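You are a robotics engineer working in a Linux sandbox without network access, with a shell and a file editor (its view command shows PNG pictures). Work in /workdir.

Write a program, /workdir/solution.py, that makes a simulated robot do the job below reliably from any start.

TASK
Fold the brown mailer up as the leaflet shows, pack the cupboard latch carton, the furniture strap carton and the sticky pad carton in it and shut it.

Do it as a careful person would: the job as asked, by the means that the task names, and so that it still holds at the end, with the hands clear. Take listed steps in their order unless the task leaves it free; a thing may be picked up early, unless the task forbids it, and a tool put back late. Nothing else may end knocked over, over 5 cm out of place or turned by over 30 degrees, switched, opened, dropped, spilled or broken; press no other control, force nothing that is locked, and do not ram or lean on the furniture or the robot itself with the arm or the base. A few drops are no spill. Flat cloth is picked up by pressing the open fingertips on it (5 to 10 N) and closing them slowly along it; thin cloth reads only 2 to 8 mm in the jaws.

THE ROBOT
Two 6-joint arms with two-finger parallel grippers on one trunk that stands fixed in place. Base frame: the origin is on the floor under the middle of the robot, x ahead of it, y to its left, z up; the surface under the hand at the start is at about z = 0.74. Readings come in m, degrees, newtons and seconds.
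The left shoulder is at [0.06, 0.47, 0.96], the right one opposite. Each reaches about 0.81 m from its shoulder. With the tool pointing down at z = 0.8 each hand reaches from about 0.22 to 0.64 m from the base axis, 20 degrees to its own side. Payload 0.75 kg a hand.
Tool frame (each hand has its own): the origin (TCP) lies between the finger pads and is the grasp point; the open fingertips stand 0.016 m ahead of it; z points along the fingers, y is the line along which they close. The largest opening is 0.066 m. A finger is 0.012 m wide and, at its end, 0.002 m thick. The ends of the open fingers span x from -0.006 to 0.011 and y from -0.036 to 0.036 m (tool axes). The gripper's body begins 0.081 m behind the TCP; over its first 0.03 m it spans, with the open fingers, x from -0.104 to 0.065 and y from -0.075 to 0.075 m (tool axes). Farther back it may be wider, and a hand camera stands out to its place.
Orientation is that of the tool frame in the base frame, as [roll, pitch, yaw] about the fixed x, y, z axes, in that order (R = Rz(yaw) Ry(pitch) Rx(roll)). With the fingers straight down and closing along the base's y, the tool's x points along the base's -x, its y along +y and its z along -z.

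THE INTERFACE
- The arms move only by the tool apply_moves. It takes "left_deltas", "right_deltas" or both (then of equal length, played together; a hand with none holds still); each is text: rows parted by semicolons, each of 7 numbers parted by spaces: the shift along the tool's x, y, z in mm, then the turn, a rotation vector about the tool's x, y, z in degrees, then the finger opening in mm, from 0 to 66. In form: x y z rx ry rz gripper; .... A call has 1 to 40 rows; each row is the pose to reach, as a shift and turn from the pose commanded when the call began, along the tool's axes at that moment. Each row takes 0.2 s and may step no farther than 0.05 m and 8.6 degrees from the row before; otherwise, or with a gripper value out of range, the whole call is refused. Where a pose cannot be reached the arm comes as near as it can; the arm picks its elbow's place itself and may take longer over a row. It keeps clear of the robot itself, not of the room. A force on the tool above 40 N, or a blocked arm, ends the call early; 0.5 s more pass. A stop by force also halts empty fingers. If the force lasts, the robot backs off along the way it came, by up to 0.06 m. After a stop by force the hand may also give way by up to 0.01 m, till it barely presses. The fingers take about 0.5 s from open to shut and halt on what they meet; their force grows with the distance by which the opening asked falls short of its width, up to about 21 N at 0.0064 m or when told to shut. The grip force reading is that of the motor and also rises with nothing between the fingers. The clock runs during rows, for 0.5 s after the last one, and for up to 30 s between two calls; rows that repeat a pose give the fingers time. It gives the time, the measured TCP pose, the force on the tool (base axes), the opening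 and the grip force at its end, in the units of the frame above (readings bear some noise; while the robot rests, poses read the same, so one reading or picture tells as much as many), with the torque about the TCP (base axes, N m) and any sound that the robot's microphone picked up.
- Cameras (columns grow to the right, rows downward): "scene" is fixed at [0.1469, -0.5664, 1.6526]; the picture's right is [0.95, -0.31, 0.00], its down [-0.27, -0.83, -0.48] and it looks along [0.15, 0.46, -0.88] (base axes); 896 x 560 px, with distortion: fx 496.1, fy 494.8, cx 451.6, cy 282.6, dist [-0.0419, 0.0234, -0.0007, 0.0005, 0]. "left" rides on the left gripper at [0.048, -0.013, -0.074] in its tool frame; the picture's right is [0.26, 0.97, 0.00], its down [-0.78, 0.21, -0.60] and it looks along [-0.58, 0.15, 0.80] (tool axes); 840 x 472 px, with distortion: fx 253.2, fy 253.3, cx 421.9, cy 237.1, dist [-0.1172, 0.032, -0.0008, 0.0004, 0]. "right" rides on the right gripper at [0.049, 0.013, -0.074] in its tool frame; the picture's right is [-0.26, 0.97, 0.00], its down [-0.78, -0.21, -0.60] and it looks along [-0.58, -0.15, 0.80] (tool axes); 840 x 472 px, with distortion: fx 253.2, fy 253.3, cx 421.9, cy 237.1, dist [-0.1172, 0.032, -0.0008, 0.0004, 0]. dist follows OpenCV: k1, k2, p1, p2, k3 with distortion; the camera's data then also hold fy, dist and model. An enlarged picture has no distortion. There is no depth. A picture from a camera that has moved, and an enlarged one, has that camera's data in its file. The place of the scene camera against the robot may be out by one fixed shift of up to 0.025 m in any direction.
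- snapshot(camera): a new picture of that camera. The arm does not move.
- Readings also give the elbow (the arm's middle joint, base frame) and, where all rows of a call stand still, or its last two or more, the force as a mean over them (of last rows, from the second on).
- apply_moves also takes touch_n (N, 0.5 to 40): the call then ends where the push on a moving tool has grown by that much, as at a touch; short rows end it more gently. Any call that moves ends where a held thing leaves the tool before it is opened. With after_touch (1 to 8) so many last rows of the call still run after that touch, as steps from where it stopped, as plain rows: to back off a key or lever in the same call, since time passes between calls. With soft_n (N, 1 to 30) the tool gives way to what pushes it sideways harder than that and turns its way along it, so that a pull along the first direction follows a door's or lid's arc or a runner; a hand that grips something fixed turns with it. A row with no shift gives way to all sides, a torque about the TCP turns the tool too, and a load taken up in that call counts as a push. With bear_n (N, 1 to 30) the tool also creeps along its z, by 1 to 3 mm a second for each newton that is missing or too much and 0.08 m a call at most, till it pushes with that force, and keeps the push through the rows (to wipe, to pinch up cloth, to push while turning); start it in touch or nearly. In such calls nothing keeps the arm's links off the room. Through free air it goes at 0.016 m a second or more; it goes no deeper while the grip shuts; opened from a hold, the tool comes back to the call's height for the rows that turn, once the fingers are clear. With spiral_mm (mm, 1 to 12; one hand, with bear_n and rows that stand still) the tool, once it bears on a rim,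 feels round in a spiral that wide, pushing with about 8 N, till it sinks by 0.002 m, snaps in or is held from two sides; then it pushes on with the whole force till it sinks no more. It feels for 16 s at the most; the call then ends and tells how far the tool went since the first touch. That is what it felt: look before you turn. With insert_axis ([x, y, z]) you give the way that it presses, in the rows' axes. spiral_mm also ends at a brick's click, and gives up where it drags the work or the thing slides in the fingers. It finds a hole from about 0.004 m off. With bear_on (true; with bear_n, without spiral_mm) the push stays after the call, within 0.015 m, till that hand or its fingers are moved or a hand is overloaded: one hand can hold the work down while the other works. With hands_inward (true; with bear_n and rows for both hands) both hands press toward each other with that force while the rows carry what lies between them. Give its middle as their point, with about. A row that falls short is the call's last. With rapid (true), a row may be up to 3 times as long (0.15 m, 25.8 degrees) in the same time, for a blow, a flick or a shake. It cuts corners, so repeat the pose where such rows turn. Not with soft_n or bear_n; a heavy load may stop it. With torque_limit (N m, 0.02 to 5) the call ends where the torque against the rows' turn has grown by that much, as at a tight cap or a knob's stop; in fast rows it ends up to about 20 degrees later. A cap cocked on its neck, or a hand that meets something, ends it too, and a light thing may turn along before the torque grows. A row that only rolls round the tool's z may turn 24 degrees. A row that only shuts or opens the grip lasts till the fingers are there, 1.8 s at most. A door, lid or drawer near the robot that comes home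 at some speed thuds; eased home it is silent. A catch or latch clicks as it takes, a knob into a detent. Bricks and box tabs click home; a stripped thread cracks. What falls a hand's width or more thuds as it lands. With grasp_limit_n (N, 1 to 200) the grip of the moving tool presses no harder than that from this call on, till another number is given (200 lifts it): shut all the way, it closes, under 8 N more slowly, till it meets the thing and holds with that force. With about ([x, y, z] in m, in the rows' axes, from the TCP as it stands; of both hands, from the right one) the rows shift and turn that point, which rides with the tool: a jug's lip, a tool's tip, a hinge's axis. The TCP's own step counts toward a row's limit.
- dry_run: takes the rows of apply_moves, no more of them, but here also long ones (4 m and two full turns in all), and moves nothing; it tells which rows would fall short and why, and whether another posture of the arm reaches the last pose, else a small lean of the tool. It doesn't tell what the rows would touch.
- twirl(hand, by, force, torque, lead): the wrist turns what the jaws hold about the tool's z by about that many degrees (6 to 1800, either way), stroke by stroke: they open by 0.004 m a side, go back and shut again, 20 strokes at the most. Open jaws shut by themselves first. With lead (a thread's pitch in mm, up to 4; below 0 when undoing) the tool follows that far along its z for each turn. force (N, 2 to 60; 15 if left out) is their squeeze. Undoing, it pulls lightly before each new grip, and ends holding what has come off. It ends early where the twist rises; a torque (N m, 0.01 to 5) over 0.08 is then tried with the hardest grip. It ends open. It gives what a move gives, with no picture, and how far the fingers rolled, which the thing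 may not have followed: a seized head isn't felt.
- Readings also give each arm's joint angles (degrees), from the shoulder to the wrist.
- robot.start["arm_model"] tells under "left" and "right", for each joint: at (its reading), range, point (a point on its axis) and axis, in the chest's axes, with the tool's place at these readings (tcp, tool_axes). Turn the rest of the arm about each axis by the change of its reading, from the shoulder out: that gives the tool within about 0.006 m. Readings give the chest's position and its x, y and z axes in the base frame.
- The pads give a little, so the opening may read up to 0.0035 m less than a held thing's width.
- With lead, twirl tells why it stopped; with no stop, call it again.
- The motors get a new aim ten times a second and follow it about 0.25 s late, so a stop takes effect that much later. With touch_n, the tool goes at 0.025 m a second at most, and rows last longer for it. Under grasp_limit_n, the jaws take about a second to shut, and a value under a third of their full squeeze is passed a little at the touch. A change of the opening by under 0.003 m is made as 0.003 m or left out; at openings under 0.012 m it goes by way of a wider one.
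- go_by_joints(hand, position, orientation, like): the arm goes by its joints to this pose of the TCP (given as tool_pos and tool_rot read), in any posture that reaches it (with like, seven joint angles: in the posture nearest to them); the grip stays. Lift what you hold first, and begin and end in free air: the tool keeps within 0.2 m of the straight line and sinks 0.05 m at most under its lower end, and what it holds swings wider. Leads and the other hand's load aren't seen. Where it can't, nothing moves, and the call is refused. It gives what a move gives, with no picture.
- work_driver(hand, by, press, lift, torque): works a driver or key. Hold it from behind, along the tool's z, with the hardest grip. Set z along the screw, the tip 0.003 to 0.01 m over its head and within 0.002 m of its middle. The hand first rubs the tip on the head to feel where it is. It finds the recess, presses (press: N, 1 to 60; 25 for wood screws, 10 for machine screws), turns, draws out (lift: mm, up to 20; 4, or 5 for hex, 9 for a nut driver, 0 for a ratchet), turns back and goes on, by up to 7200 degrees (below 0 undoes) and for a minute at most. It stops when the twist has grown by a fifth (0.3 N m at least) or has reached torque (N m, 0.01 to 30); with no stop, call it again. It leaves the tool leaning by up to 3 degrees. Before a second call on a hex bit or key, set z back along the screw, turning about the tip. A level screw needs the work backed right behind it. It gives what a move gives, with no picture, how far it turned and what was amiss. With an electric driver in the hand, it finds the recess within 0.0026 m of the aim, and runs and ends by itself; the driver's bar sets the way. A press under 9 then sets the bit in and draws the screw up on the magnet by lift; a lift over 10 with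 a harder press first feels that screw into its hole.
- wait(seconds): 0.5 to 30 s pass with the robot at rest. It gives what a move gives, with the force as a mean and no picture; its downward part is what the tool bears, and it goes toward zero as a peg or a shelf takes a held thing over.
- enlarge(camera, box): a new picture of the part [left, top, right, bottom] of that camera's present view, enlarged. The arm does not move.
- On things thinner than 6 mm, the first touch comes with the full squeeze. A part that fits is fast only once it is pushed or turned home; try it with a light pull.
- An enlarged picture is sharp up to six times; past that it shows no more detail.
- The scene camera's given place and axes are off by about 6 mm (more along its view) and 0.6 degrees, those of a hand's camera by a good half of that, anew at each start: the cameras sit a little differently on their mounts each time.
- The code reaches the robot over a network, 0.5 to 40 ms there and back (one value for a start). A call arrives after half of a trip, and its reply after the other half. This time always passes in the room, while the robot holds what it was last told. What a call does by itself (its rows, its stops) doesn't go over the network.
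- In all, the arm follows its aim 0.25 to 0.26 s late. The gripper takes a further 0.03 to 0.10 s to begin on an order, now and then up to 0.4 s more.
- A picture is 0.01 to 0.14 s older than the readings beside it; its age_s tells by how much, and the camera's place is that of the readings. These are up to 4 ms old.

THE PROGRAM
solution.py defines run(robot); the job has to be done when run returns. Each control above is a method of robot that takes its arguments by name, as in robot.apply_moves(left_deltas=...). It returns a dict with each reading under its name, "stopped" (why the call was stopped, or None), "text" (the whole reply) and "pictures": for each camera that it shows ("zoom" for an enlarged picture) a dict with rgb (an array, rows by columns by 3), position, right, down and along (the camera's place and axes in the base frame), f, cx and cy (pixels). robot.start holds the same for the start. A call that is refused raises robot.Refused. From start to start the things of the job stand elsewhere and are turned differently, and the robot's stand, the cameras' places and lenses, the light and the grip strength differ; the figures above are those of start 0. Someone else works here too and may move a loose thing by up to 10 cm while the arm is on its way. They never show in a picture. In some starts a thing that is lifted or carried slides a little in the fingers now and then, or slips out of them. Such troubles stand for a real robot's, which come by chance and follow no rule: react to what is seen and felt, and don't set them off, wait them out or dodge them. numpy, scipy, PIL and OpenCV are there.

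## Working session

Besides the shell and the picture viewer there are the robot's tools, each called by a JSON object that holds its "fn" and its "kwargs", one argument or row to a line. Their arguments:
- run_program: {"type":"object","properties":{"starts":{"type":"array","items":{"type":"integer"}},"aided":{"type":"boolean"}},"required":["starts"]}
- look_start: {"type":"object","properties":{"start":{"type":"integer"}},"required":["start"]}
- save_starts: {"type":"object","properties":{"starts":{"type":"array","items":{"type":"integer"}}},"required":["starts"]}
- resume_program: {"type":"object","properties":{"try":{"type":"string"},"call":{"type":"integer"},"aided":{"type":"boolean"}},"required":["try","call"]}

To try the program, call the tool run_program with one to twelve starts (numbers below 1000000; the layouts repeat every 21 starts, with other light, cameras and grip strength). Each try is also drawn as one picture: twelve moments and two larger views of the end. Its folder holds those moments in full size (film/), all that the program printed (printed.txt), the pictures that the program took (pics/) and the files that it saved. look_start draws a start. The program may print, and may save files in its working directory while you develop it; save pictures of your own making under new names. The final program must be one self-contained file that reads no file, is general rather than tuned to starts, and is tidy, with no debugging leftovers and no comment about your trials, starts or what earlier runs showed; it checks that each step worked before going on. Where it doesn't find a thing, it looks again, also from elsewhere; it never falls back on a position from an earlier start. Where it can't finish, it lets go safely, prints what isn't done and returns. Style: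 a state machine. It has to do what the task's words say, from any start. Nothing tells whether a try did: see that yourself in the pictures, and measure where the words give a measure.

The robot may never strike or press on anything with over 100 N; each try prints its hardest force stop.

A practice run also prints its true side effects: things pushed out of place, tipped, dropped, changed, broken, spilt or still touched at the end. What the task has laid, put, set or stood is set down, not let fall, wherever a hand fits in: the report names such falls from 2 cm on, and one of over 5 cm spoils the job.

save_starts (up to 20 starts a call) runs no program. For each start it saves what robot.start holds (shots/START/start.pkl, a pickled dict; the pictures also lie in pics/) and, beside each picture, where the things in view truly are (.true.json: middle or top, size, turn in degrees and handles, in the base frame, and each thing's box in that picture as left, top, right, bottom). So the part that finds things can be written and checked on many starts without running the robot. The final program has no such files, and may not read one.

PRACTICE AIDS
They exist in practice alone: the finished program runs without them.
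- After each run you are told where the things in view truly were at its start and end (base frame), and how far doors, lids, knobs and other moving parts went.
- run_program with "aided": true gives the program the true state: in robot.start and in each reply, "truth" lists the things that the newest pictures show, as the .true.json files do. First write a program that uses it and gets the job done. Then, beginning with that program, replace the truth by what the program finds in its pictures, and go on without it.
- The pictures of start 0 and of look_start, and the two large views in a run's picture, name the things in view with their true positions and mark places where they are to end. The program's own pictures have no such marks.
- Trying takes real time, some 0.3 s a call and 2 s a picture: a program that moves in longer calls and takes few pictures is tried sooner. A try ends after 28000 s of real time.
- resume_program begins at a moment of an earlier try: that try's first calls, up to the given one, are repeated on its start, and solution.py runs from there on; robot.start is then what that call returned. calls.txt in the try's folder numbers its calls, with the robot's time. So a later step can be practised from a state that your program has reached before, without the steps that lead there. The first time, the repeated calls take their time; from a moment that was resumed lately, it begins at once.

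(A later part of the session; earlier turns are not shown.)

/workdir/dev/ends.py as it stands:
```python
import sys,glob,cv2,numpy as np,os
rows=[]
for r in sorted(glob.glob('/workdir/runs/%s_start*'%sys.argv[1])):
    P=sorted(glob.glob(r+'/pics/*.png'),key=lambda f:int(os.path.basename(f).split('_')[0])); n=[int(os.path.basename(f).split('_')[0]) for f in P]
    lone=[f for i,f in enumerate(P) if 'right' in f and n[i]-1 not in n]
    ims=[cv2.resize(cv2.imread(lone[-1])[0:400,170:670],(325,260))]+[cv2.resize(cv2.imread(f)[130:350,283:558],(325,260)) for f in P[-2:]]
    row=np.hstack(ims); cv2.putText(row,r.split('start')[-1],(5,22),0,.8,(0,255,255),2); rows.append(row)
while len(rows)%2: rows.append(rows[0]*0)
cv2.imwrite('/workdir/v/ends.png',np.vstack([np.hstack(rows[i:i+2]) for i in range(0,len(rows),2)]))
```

{"fn": "run_program", "kwargs": {
  "starts": [420,421,422,423,424,425],
  "aided": false
}}

```text
start 420: the program ran to its end; ended at 994 s after 625 calls; force stops 0; side effects: none; picture: runs/080_start420/film.png
truly, at the start (base frame, m): brown mailer middle [0.301, -0.075, 0.741], turned -75.0 degrees; cupboard latch carton middle [0.304, 0.376, 0.748], turned 76.0 degrees; brown mailer inside top [0.305, -0.074, 0.743], turned -75.0 degrees; furniture strap carton middle [0.282, -0.457, 0.748], turned 139.0 degrees; sticky pad carton middle [0.483, -0.263, 0.748], turned 124.0 degrees; brown mailer right inner wall middle [0.354, -0.272, 0.741], turned to 0.0 degrees (shut 90.0, open 0.0); brown mailer right wall top middle [0.344, -0.236, 0.741], turned to 0.0 degrees (shut 90.0, open 0.0); brown mailer right outer wall middle [0.334, -0.199, 0.741], turned to -0.0 degrees (shut 90.0, open 0.0); brown mailer right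 back ear middle [0.418, -0.164, 0.741], turned to 0.0 degrees (shut 90.0, open 0.0); brown mailer right front ear middle [0.244, -0.209, 0.741], turned to -0.0 degrees (shut 90.0, open 0.0); brown mailer left outer wall middle [0.269, 0.048, 0.741], turned to -0.0 degrees (shut 90.0, open 0.0); brown mailer right lid wing middle [0.503, -0.133, 0.741], turned to 0.0 degrees (shut 90.0, open 0.0); brown mailer left wall top middle [0.259, 0.085, 0.741], turned to 0.0 degrees (shut 90.0, open 0.0); brown mailer left back ear middle [0.359, 0.059, 0.741], turned to 0.0 degrees (shut 90.0, open 0.0); brown mailer left inner wall middle [0.249, 0.121, 0.741], turned to 0.0 degrees (shut 90.0, open 0.0); brown mailer left front ear middle [0.185, 0.013, 0.741], turned to -0.0 degrees (shut 90.0, open 0.0)
truly, at the end (base frame, m): brown mailer right wall top middle [0.346, -0.096, 0.81], turned to 93.4 degrees (shut 90.0, open 0.0); brown mailer left wall top middle [0.344, 0.084, 0.81], turned to 93.2 degrees (shut 90.0, open 0.0); brown mailer right outer wall middle [0.346, -0.099, 0.776], turned to 89.6 degrees (shut 90.0, open 0.0); brown mailer left outer wall middle [0.344, 0.088, 0.776], turned to 89.6 degrees (shut 90.0, open 0.0); brown mailer right lid wing middle [0.347, -0.088, 0.783], turned to 89.8 degrees (shut 90.0, open 0.0); brown mailer left lid wing middle [0.346, 0.076, 0.783], turned to 89.7 degrees (shut 90.0, open 0.0); brown mailer right inner wall middle [0.346, -0.092, 0.776], turned to 86.0 degrees (shut 90.0, open 0.0); brown mailer left inner wall middle [0.344, 0.081, 0.776], turned to 86.2 degrees (shut 90.0, open 0.0); brown mailer lid middle [0.345, -0.006, 0.808], turned to 91.2 degrees (shut 90.0, open 0.0); brown mailer front wall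 middle [0.288, -0.006, 0.776], turned to 89.3 degrees (shut 90.0, open 0.0); brown mailer back wall middle [0.401, -0.005, 0.776], turned to 91.1 degrees (shut 90.0, open 0.0)
truly, parts that move: brown mailer right inner wall turns from 90 (shut) to 0 (open) degrees: 0 at the start, 0 to 108.6 on the way, 86 at the end; brown mailer right wall top turns from 90 (shut) to 0 (open) degrees: 0 at the start, -1.5 to 96.4 on the way, 93.4 at the end; brown mailer right outer wall turns from 90 (shut) to 0 (open) degrees: -0 at the start, -5.5 to 90.6 on the way, 89.6 at the end; brown mailer right back ear turns from 90 (shut) to 0 (open) degrees: 0 at the start, -11.1 to 172 on the way, 89.5 at the end; brown mailer right front ear turns from 90 (shut) to 0 (open) degrees: -0 at the start, -15.4 to 172 on the way, 89.5 at the end; brown mailer left outer wall turns from 90 (shut) to 0 (open) degrees: -0 at the start, -0 to 90.4 on the way, 89.6 at the end; brown mailer right lid wing turns from 90 (shut) to 0 (open) degrees: 0 at the start, -0.2 to 172 on the way, 89.8 at the end; brown mailer left wall top turns from 90 (shut) to 0 (open) degrees: 0 at the start, -0.1 to 100.4 on the way, 93.2 at the end
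the mailer is folded, packed and shut

start 421: the program ran to its end; ended at 994 s after 639 calls; force stops 0; side effects: none; picture: runs/080_start421/film.png
truly, at the start (base frame, m): brown mailer middle [0.265, -0.019, 0.741], turned -102.0 degrees; cupboard latch carton middle [0.427, 0.373, 0.748], turned 87.0 degrees; brown mailer inside top [0.268, -0.02, 0.743], turned -102.0 degrees; furniture strap carton middle [0.389, -0.391, 0.748], turned 80.0 degrees; sticky pad carton middle [0.368, -0.262, 0.748], turned -32.0 degrees; brown mailer right back ear middle [0.329, -0.15, 0.741], turned to 0.0 degrees (shut 90.0, open 0.0); brown mailer right lid wing middle [0.419, -0.161, 0.741], turned to 0.0 degrees (shut 90.0, open 0.0); brown mailer right inner wall middle [0.224, -0.218, 0.741], turned to 0.0 degrees (shut 90.0, open 0.0); brown mailer right wall top middle [0.231, -0.182, 0.741], turned to 0.0 degrees (shut 90.0, open 0.0); brown mailer right outer wall middle [0.239, -0.144, 0.741], turned to -0.0 degrees (shut 90.0, open 0.0); brown mailer left outer wall middle [0.29, 0.106, 0.741], turned to -0.0 degrees (shut 90.0, open 0.0); brown mailer back wall middle [0.354, -0.037, 0.741], turned to -0.0 degrees (shut 90.0, open 0.0); brown mailer lid middle [0.441, -0.055, 0.741], turned to -0.0 degrees (shut 90.0, open 0.0); brown mailer left wall top middle [0.298, 0.143, 0.741], turned to 0.0 degrees (shut 90.0, open 0.0); brown mailer left front ear middle [0.2, 0.112, 0.741], turned to -0.0 degrees (shut 90.0, open 0.0); brown mailer left inner wall middle [0.305, 0.18, 0.741], turned to 0.0 degrees (shut 90.0, open 0.0)
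truly, at the end (base frame, m): brown mailer right wall top middle [0.352, -0.096, 0.81], turned to 93.6 degrees (shut 90.0, open 0.0); brown mailer left wall top middle [0.351, 0.085, 0.81], turned to 93.1 degrees (shut 90.0, open 0.0); brown mailer right outer wall middle [0.352, -0.099, 0.776], turned to 89.6 degrees (shut 90.0, open 0.0); brown mailer left outer wall middle [0.351, 0.088, 0.776], turned to 89.6 degrees (shut 90.0, open 0.0); brown mailer right lid wing middle [0.354, -0.088, 0.783], turned to 89.7 degrees (shut 90.0, open 0.0); brown mailer left lid wing middle [0.353, 0.077, 0.783], turned to 89.9 degrees (shut 90.0, open 0.0); brown mailer right inner wall middle [0.352, -0.092, 0.776], turned to 85.8 degrees (shut 90.0, open 0.0); brown mailer left inner wall middle [0.351, 0.081, 0.776], turned to 86.3 degrees (shut 90.0, open 0.0); brown mailer lid middle [0.352, -0.005, 0.808], turned to 91.3 degrees (shut 90.0, open 0.0); brown mailer front wall middle [0.295, -0.006, 0.776], turned to 89.3 degrees (shut 90.0, open 0.0); brown mailer back wall middle [0.407, -0.005, 0.776], turned to 91.1 degrees (shut 90.0, open 0.0); mailer leaflet middle [0.729, 0.082, 0.873], turned -89.0 degrees
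truly, parts that move: brown mailer right back ear turns from 90 (shut) to 0 (open) degrees: 0 at the start, -12.3 to 172 on the way, 89.5 at the end; brown mailer right lid wing turns from 90 (shut) to 0 (open) degrees: 0 at the start, 0 to 172 on the way, 89.7 at the end; brown mailer right inner wall turns from 90 (shut) to 0 (open) degrees: 0 at the start, 0 to 112.6 on the way, 85.8 at the end; brown mailer right wall top turns from 90 (shut) to 0 (open) degrees: 0 at the start, -0.1 to 98.7 on the way, 93.6 at the end; brown mailer right outer wall turns from 90 (shut) to 0 (open) degrees: -0 at the start, -5.8 to 90.4 on the way, 89.6 at the end; brown mailer left outer wall turns from 90 (shut) to 0 (open) degrees: -0 at the start, -0 to 90.5 on the way, 89.6 at the end; brown mailer back wall turns from 90 (shut) to 0 (open) degrees: -0 at the start, -0 to 144.5 on the way, 91.1 at the end; brown mailer lid turns from 90 (shut) to 0 (open) degrees: -0 at the start, -79.8 to 91.4 on the way, 91.3 at the end
fold the back wall: the left back ear did not come up
the mailer is folded, packed and shut

start 422: the program ran to its end; ended at 1004 s after 637 calls; force stops 0; side effects: none; picture: runs/080_start422/film.png
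truly, at the start (base frame, m): brown mailer middle [0.323, -0.035, 0.741], turned -109.0 degrees; cupboard latch carton middle [0.394, 0.347, 0.748], turned -29.0 degrees; brown mailer inside top [0.327, -0.036, 0.743], turned -109.0 degrees; furniture strap carton middle [0.433, -0.279, 0.748], turned 149.0 degrees; sticky pad carton middle [0.417, -0.374, 0.748], turned 26.0 degrees; brown mailer right back ear middle [0.371, -0.172, 0.741], turned to 0.0 degrees (shut 90.0, open 0.0); brown mailer right wall top middle [0.27, -0.192, 0.741], turned to 0.0 degrees (shut 90.0, open 0.0); brown mailer right outer wall middle [0.282, -0.156, 0.741], turned to -0.0 degrees (shut 90.0, open 0.0); brown mailer right inner wall middle [0.258, -0.227, 0.741], turned to 0.0 degrees (shut 90.0, open 0.0); brown mailer right lid wing middle [0.459, -0.194, 0.741], turned to 0.0 degrees (shut 90.0, open 0.0); brown mailer back wall middle [0.409, -0.064, 0.741], turned to -0.0 degrees (shut 90.0, open 0.0); brown mailer left front ear middle [0.275, 0.103, 0.741], turned to -0.0 degrees (shut 90.0, open 0.0); brown mailer front wall middle [0.237, -0.006, 0.741], turned to 0.0 degrees (shut 90.0, open 0.0); brown mailer left outer wall middle [0.364, 0.087, 0.741], turned to -0.0 degrees (shut 90.0, open 0.0); brown mailer lid middle [0.494, -0.092, 0.741], turned to -0.0 degrees (shut 90.0, open 0.0); brown mailer right front ear middle [0.201, -0.115, 0.741], turned to -0.0 degrees (shut 90.0, open 0.0)
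truly, at the end (base frame, m): brown mailer right wall top middle [0.345, -0.093, 0.81], turned to 92.1 degrees (shut 90.0, open 0.0); brown mailer left wall top middle [0.346, 0.088, 0.81], turned to 93.0 degrees (shut 90.0, open 0.0); brown mailer right outer wall middle [0.345, -0.096, 0.776], turned to 89.6 degrees (shut 90.0, open 0.0); brown mailer left outer wall middle [0.346, 0.091, 0.776], turned to 89.6 degrees (shut 90.0, open 0.0); brown mailer right lid wing middle [0.347, -0.085, 0.783], turned to 89.8 degrees (shut 90.0, open 0.0); brown mailer right inner wall middle [0.345, -0.089, 0.776], turned to 87.3 degrees (shut 90.0, open 0.0); brown mailer left lid wing middle [0.347, 0.08, 0.783], turned to 90.1 degrees (shut 90.0, open 0.0); brown mailer left inner wall middle [0.346, 0.084, 0.776], turned to 86.4 degrees (shut 90.0, open 0.0); brown mailer lid middle [0.346, -0.002, 0.808], turned to 91.3 degrees (shut 90.0, open 0.0); brown mailer front wall middle [0.289, -0.002, 0.776], turned to 89.3 degrees (shut 90.0, open 0.0); brown mailer back wall middle [0.401, -0.003, 0.776], turned to 91.1 degrees (shut 90.0, open 0.0)
truly, parts that move: brown mailer right back ear turns from 90 (shut) to 0 (open) degrees: 0 at the start, -14.6 to 172 on the way, 89.5 at the end; brown mailer right wall top turns from 90 (shut) to 0 (open) degrees: 0 at the start, -0.2 to 98.5 on the way, 92.1 at the end; brown mailer right outer wall turns from 90 (shut) to 0 (open) degrees: -0 at the start, -4.6 to 90.4 on the way, 89.6 at the end; brown mailer right inner wall turns from 90 (shut) to 0 (open) degrees: 0 at the start, 0 to 112.3 on the way, 87.3 at the end; brown mailer right lid wing turns from 90 (shut) to 0 (open) degrees: 0 at the start, 0 to 172 on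 the way, 89.8 at the end; brown mailer back wall turns from 90 (shut) to 0 (open) degrees: -0 at the start, -0 to 144.7 on the way, 91.1 at the end; brown mailer left front ear turns from 90 (shut) to 0 (open) degrees: -0 at the start, -52.3 to 172 on the way, 89.5 at the end; brown mailer front wall turns from 90 (shut) to 0 (open) degrees: 0 at the start, 0 to 146.5 on the way, 89.3 at the end
pack the cupboard latch carton: the left hand does not hold the cupboard latch carton
the mailer is folded, packed and shut

start 423: the program ran to its end; ended at 977 s after 611 calls; force stops 0; side effects: none; picture: runs/080_start423/film.png
truly, at the start (base frame, m): brown mailer middle [0.341, -0.025, 0.741], turned -116.0 degrees; cupboard latch carton middle [0.358, 0.362, 0.748], turned 123.0 degrees; brown mailer inside top [0.345, -0.027, 0.743], turned -116.0 degrees; furniture strap carton middle [0.34, -0.331, 0.748], turned -56.0 degrees; sticky pad carton middle [0.497, -0.289, 0.748], turned -96.0 degrees; brown mailer right back ear middle [0.371, -0.168, 0.741], turned to 0.0 degrees (shut 90.0, open 0.0); brown mailer right wall top middle [0.268, -0.174, 0.741], turned to 0.0 degrees (shut 90.0, open 0.0); brown mailer right inner wall middle [0.251, -0.207, 0.741], turned to 0.0 degrees (shut 90.0, open 0.0); brown mailer right lid wing middle [0.455, -0.201, 0.741], turned to 0.0 degrees (shut 90.0, open 0.0); brown mailer right outer wall middle [0.284, -0.14, 0.741], turned to -0.0 degrees (shut 90.0, open 0.0); brown mailer left outer wall middle [0.398, 0.09, 0.741], turned to -0.0 degrees (shut 90.0, open 0.0); brown mailer left front ear middle [0.312, 0.118, 0.741], turned to -0.0 degrees (shut 90.0, open 0.0); brown mailer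 left wall top middle [0.415, 0.124, 0.741], turned to 0.0 degrees (shut 90.0, open 0.0); brown mailer back wall middle [0.423, -0.065, 0.741], turned to -0.0 degrees (shut 90.0, open 0.0); brown mailer front wall middle [0.26, 0.015, 0.741], turned to 0.0 degrees (shut 90.0, open 0.0); brown mailer left inner wall middle [0.431, 0.157, 0.741], turned to 0.0 degrees (shut 90.0, open 0.0)
truly, at the end (base frame, m): brown mailer right wall top middle [0.342, -0.095, 0.81], turned to 93.3 degrees (shut 90.0, open 0.0); brown mailer left wall top middle [0.342, 0.085, 0.81], turned to 93.1 degrees (shut 90.0, open 0.0); brown mailer right outer wall middle [0.342, -0.099, 0.776], turned to 89.6 degrees (shut 90.0, open 0.0); brown mailer left outer wall middle [0.342, 0.088, 0.776], turned to 89.6 degrees (shut 90.0, open 0.0); brown mailer right lid wing middle [0.343, -0.087, 0.783], turned to 89.7 degrees (shut 90.0, open 0.0); brown mailer right inner wall middle [0.342, -0.092, 0.776], turned to 86.1 degrees (shut 90.0, open 0.0); brown mailer left lid wing middle [0.344, 0.077, 0.783], turned to 90.1 degrees (shut 90.0, open 0.0); brown mailer left inner wall middle [0.342, 0.081, 0.776], turned to 86.3 degrees (shut 90.0, open 0.0); brown mailer lid middle [0.342, -0.005, 0.808], turned to 91.3 degrees (shut 90.0, open 0.0); brown mailer front wall middle [0.285, -0.005, 0.776], turned to 89.3 degrees (shut 90.0, open 0.0); brown mailer back wall middle [0.398, -0.005, 0.776], turned to 91.1 degrees (shut 90.0, open 0.0)
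truly, parts that move: brown mailer right back ear turns from 90 (shut) to 0 (open) degrees: 0 at the start, -12.2 to 172 on the way, 89.5 at the end; brown mailer right wall top turns from 90 (shut) to 0 (open) degrees: 0 at the start, -0.1 to 99.1 on the way, 93.3 at the end; brown mailer right inner wall turns from 90 (shut) to 0 (open) degrees: 0 at the start, 0 to 113 on the way, 86.1 at the end; brown mailer right lid wing turns from 90 (shut) to 0 (open) degrees: 0 at the start, 0 to 172 on the way, 89.7 at the end; brown mailer right outer wall turns from 90 (shut) to 0 (open) degrees: -0 at the start, -5.2 to 90.4 on the way, 89.6 at the end; brown mailer left outer wall turns from 90 (shut) to 0 (open) degrees: -0 at the start, -0.3 to 90.5 on the way, 89.6 at the end; brown mailer left front ear turns from 90 (shut) to 0 (open) degrees: -0 at the start, -52.5 to 172 on the way, 89.5 at the end; brown mailer left wall top turns from 90 (shut) to 0 (open) degrees: 0 at the start, -0.7 to 99.4 on the way, 93.1 at the end
the mailer is folded, packed and shut

start 424: the program ran to its end; ended at 1108 s after 703 calls; force stops 0; side effects: none; picture: runs/080_start424/film.png
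truly, at the start (base frame, m): brown mailer middle [0.273, -0.112, 0.741], turned -100.0 degrees; cupboard latch carton middle [0.238, 0.341, 0.748], turned 33.0 degrees; brown mailer inside top [0.277, -0.113, 0.743], turned -100.0 degrees; furniture strap carton middle [0.366, -0.356, 0.748], turned -156.0 degrees; sticky pad carton middle [0.539, -0.358, 0.748], turned -162.0 degrees; brown mailer left outer wall middle [0.296, 0.014, 0.741], turned to -0.0 degrees (shut 90.0, open 0.0); brown mailer left wall top middle [0.303, 0.051, 0.741], turned to 0.0 degrees (shut 90.0, open 0.0); brown mailer left front ear middle [0.205, 0.017, 0.741], turned to -0.0 degrees (shut 90.0, open 0.0); brown mailer right back ear middle [0.341, -0.241, 0.741], turned to 0.0 degrees (shut 90.0, open 0.0); brown mailer left inner wall middle [0.309, 0.088, 0.741], turned to 0.0 degrees (shut 90.0, open 0.0); brown mailer left back ear middle [0.382, -0.015, 0.741], turned to 0.0 degrees (shut 90.0, open 0.0); brown mailer right lid wing middle [0.432, -0.25, 0.741], turned to 0.0 degrees (shut 90.0, open 0.0); brown mailer right inner wall middle [0.238, -0.312, 0.741], turned to 0.0 degrees (shut 90.0, open 0.0); brown mailer right wall top middle [0.244, -0.276, 0.741], turned to 0.0 degrees (shut 90.0, open 0.0); brown mailer front wall middle [0.184, -0.096, 0.741], turned to 0.0 degrees (shut 90.0, open 0.0); brown mailer right outer wall middle [0.251, -0.238, 0.741], turned to -0.0 degrees (shut 90.0, open 0.0)
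truly, at the end (base frame, m): brown mailer right wall top middle [0.346, -0.096, 0.81], turned to 93.2 degrees (shut 90.0, open 0.0); brown mailer left wall top middle [0.346, 0.084, 0.81], turned to 93.2 degrees (shut 90.0, open 0.0); brown mailer right outer wall middle [0.346, -0.1, 0.776], turned to 89.6 degrees (shut 90.0, open 0.0); brown mailer left outer wall middle [0.346, 0.087, 0.776], turned to 89.6 degrees (shut 90.0, open 0.0); brown mailer right lid wing middle [0.347, -0.088, 0.783], turned to 89.8 degrees (shut 90.0, open 0.0); brown mailer right inner wall middle [0.346, -0.092, 0.776], turned to 86.2 degrees (shut 90.0, open 0.0); brown mailer left lid wing middle [0.348, 0.076, 0.783], turned to 89.5 degrees (shut 90.0, open 0.0); brown mailer left inner wall middle [0.346, 0.08, 0.776], turned to 86.2 degrees (shut 90.0, open 0.0); brown mailer lid middle [0.346, -0.006, 0.808], turned to 91.3 degrees (shut 90.0, open 0.0); brown mailer front wall middle [0.289, -0.006, 0.776], turned to 89.3 degrees (shut 90.0, open 0.0); brown mailer back wall middle [0.402, -0.006, 0.776], turned to 91.1 degrees (shut 90.0, open 0.0)
truly, parts that move: brown mailer left outer wall turns from 90 (shut) to 0 (open) degrees: -0 at the start, -0.6 to 90.4 on the way, 89.6 at the end; brown mailer left wall top turns from 90 (shut) to 0 (open) degrees: 0 at the start, -0.9 to 100.5 on the way, 93.2 at the end; brown mailer left front ear turns from 90 (shut) to 0 (open) degrees: -0 at the start, -52.2 to 172 on the way, 89.5 at the end; brown mailer right back ear turns from 90 (shut) to 0 (open) degrees: 0 at the start, -11.5 to 172 on the way, 89.5 at the end; brown mailer left inner wall turns from 90 (shut) to 0 (open) degrees: 0 at the start, -0.5 to 109.7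 on the way, 86.2 at the end; brown mailer left back ear turns from 90 (shut) to 0 (open) degrees: 0 at the start, -63.4 to 172 on the way, 89.5 at the end; brown mailer right lid wing turns from 90 (shut) to 0 (open) degrees: 0 at the start, 0 to 172 on the way, 89.8 at the end; brown mailer right inner wall turns from 90 (shut) to 0 (open) degrees: 0 at the start, 0 to 112 on the way, 86.2 at the end
find the mailer: the left camera does not see the flat mailer well enough
find the mailer: the left camera does not see the flat mailer well enough
find the mailer: the left camera does not see the flat mailer well enough
the mailer is folded, packed and shut

start 425: the program ran to its end; ended at 1040 s after 648 calls; force stops 0; side effects: none; picture: runs/080_start425/film.png
truly, at the start (base frame, m): brown mailer middle [0.313, 0.041, 0.741], turned -128.0 degrees; cupboard latch carton middle [0.341, 0.345, 0.748], turned -118.0 degrees; brown mailer inside top [0.316, 0.039, 0.743], turned -128.0 degrees; furniture strap carton middle [0.294, -0.305, 0.748], turned 155.0 degrees; sticky pad carton middle [0.515, -0.247, 0.748], turned -71.0 degrees; brown mailer left outer wall middle [0.392, 0.142, 0.741], turned to -0.0 degrees (shut 90.0, open 0.0); brown mailer left wall top middle [0.416, 0.172, 0.741], turned to 0.0 degrees (shut 90.0, open 0.0); brown mailer left inner wall middle [0.439, 0.201, 0.741], turned to 0.0 degrees (shut 90.0, open 0.0); brown mailer left front ear middle [0.314, 0.187, 0.741], turned to -0.0 degrees (shut 90.0, open 0.0); brown mailer left back ear middle [0.455, 0.076, 0.741], turned to 0.0 degrees (shut 90.0, open 0.0); brown mailer right lid wing middle [0.388, -0.155, 0.741], turned to 0.0 degrees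 (shut 90.0, open 0.0); brown mailer front wall middle [0.242, 0.097, 0.741], turned to 0.0 degrees (shut 90.0, open 0.0); brown mailer back wall middle [0.385, -0.015, 0.741], turned to -0.0 degrees (shut 90.0, open 0.0); brown mailer right back ear middle [0.312, -0.105, 0.741], turned to 0.0 degrees (shut 90.0, open 0.0); brown mailer lid middle [0.455, -0.07, 0.741], turned to -0.0 degrees (shut 90.0, open 0.0); brown mailer left lid wing middle [0.521, 0.014, 0.741], turned to 0.0 degrees (shut 90.0, open 0.0)
truly, at the end (base frame, m): brown mailer right wall top middle [0.335, -0.092, 0.81], turned to 92.1 degrees (shut 90.0, open 0.0); brown mailer left wall top middle [0.335, 0.088, 0.81], turned to 93.5 degrees (shut 90.0, open 0.0); brown mailer right outer wall middle [0.335, -0.095, 0.776], turned to 89.6 degrees (shut 90.0, open 0.0); brown mailer left outer wall middle [0.335, 0.092, 0.776], turned to 89.6 degrees (shut 90.0, open 0.0); brown mailer right lid wing middle [0.337, -0.084, 0.783], turned to 89.7 degrees (shut 90.0, open 0.0); brown mailer right inner wall middle [0.335, -0.088, 0.776], turned to 87.3 degrees (shut 90.0, open 0.0); brown mailer left lid wing middle [0.337, 0.08, 0.783], turned to 89.9 degrees (shut 90.0, open 0.0); brown mailer left inner wall middle [0.335, 0.085, 0.776], turned to 85.9 degrees (shut 90.0, open 0.0); brown mailer lid middle [0.336, -0.002, 0.808], turned to 91.3 degrees (shut 90.0, open 0.0); brown mailer tuck flap middle [0.282, -0.002, 0.775], turned to 88.3 degrees (shut 90.0, open 0.0); brown mailer front wall middle [0.279, -0.002, 0.776], turned to 89.3 degrees (shut 90.0, open 0.0); brown mailer back wall middle [0.391, -0.002, 0.776], turned to 91.0 degrees (shut 90.0, open 0.0)
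truly, parts that move: brown mailer left outer wall turns from 90 (shut) to 0 (open) degrees: -0 at the start, -0 to 90.4 on the way, 89.6 at the end; brown mailer left wall top turns from 90 (shut) to 0 (open) degrees: 0 at the start, -0.1 to 100.5 on the way, 93.5 at the end; brown mailer left inner wall turns from 90 (shut) to 0 (open) degrees: 0 at the start, 0 to 108.5 on the way, 85.9 at the end; brown mailer left front ear turns from 90 (shut) to 0 (open) degrees: -0 at the start, -51.7 to 172 on the way, 89.5 at the end; brown mailer left back ear turns from 90 (shut) to 0 (open) degrees: 0 at the start, -62.2 to 172 on the way, 89.5 at the end; brown mailer right lid wing turns from 90 (shut) to 0 (open) degrees: 0 at the start, 0 to 172 on the way, 89.7 at the end; brown mailer front wall turns from 90 (shut) to 0 (open) degrees: 0 at the start, 0 to 146.4 on the way, 89.3 at the end; brown mailer back wall turns from 90 (shut) to 0 (open) degrees: -0 at the start, -0 to 143.7 on the way, 91 at the end
clear the table: the left hand does not hold the cupboard latch carton
the mailer is folded, packed and shut
```

```bash
cd /workdir/dev && cmp final_v2.py ../solution.py && echo same; python3 ends.py 080; wc -l ../solution.py
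```

```text
same
1884 ../solution.py
```

View /workdir/v/ends.png

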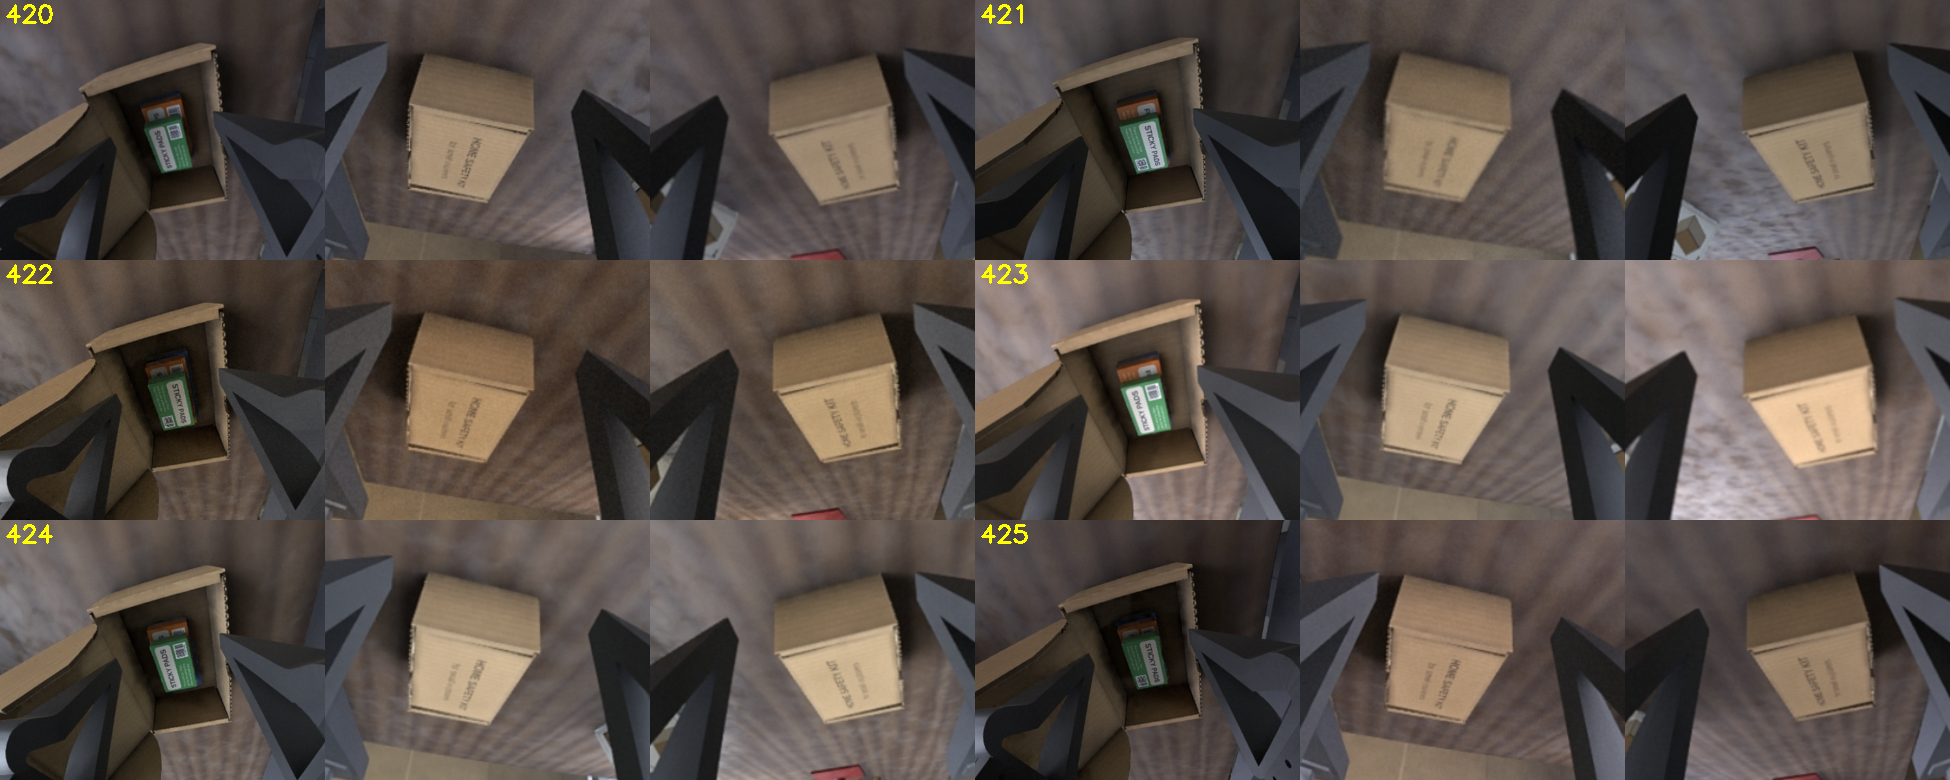

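```bash
cd /workdir; ls runs/080_start424 runs/080_start424/pics | head -60; cat runs/080_start424/printed.txt; head -40 runs/080_start424/calls.txt
```

```text
runs/080_start424:
calls.txt
film
film.png
pics
printed.txt
solution.py

runs/080_start424/pics:
000_left.json
000_left.png
000_right.json
000_right.png
000_scene.json
000_scene.png
006_left.json
006_left.png
007_right.json
007_right.png
008_scene.json
008_scene.png
011_left.json
011_left.png
015_left.json
015_left.png
019_left.json
019_left.png
022_left.json
022_left.png
026_left.json
026_left.png
041_left.json
041_left.png
042_right.json
042_right.png
043_scene.json
043_scene.png
046_left.json
046_left.png
050_left.json
050_left.png
054_left.json
054_left.png
057_left.json
057_left.png
061_left.json
061_left.png
076_left.json
076_left.png
077_right.json
077_right.png
078_scene.json
078_scene.png
081_left.json
081_left.png
085_left.json
085_left.png
089_left.json
089_left.png
092_left.json
find the mailer: the left camera does not see the flat mailer well enough
find the mailer: the left camera does not see the flat mailer well enough
find the mailer: the left camera does not see the flat mailer well enough
the mailer is folded, packed and shut
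1 2.2 s go_by_joints
2 3.2 s go_by_joints
3 4.1 s apply_moves
4 5.2 s wait
5 5.2 s snapshot
6 5.2 s snapshot
7 5.3 s snapshot
8 8.2 s apply_moves
9 9.2 s wait
10 9.3 s snapshot
11 11.4 s apply_moves
12 12.5 s wait
13 12.5 s snapshot
14 16.3 s apply_moves
15 17.3 s wait
16 17.4 s snapshot
17 19.3 s apply_moves
18 20.4 s wait
19 20.4 s snapshot
20 22.6 s apply_moves
21 23.6 s wait
22 23.6 s snapshot
23 26.6 s apply_moves
24 28.8 s apply_moves
25 30.2 s apply_moves
26 30.9 s go_by_joints
27 32.9 s apply_moves
28 37.5 s apply_moves
29 38.3 s go_by_joints
30 40.1 s go_by_joints
31 42.2 s go_by_joints
32 43.2 s apply_moves
33 44.2 s wait
34 44.2 s snapshot
35 44.3 s snapshot
36 44.3 s snapshot
37 47.2 s apply_moves
38 48.2 s wait
39 48.2 s snapshot
40 50.4 s apply_moves
```

```bash
cd /workdir/dev; grep -n "ROUGH_SIGHTS\|def measure_arms\|def blank_from\|def fit_eye\|def find_mailer\|well enough\|^class \|def run" job.py find.py track.py box.py core.py vision0.py
```

```text
job.py:11:ROUGH_SIGHTS = [(340, 90, 840, 120, 0, 5), (300, 60, 890, 170, -5, 0), (400, 120, 850, 60, 15, 0), (350, 160, 870, 100, 0, -15),
job.py:56:class Grasp:
job.py:83:class Hands:
job.py:200:    def measure_arms(self, poses):
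job.py:214:                raise Trouble(f"the {arm.name} camera does not see the flat mailer well enough")
job.py:719:class Job(Hands):
job.py:747:    def run(self):
job.py:781:    def find_mailer(self):
job.py:789:                self.measure_arms(ROUGH_SIGHTS)
job.py:931:def run(robot):
find.py:34:class Carton:
track.py:51:class Sight:
track.py:204:def blank_from(view, box):
box.py:17:class Mailer:
core.py:69:class Pose:
core.py:109:class Trouble(Exception):
core.py:166:class Arm:
core.py:223:class Way:
core.py:231:class Motion:
vision0.py:10:class View:
vision0.py:143:def fit_eye(arm, views):
```

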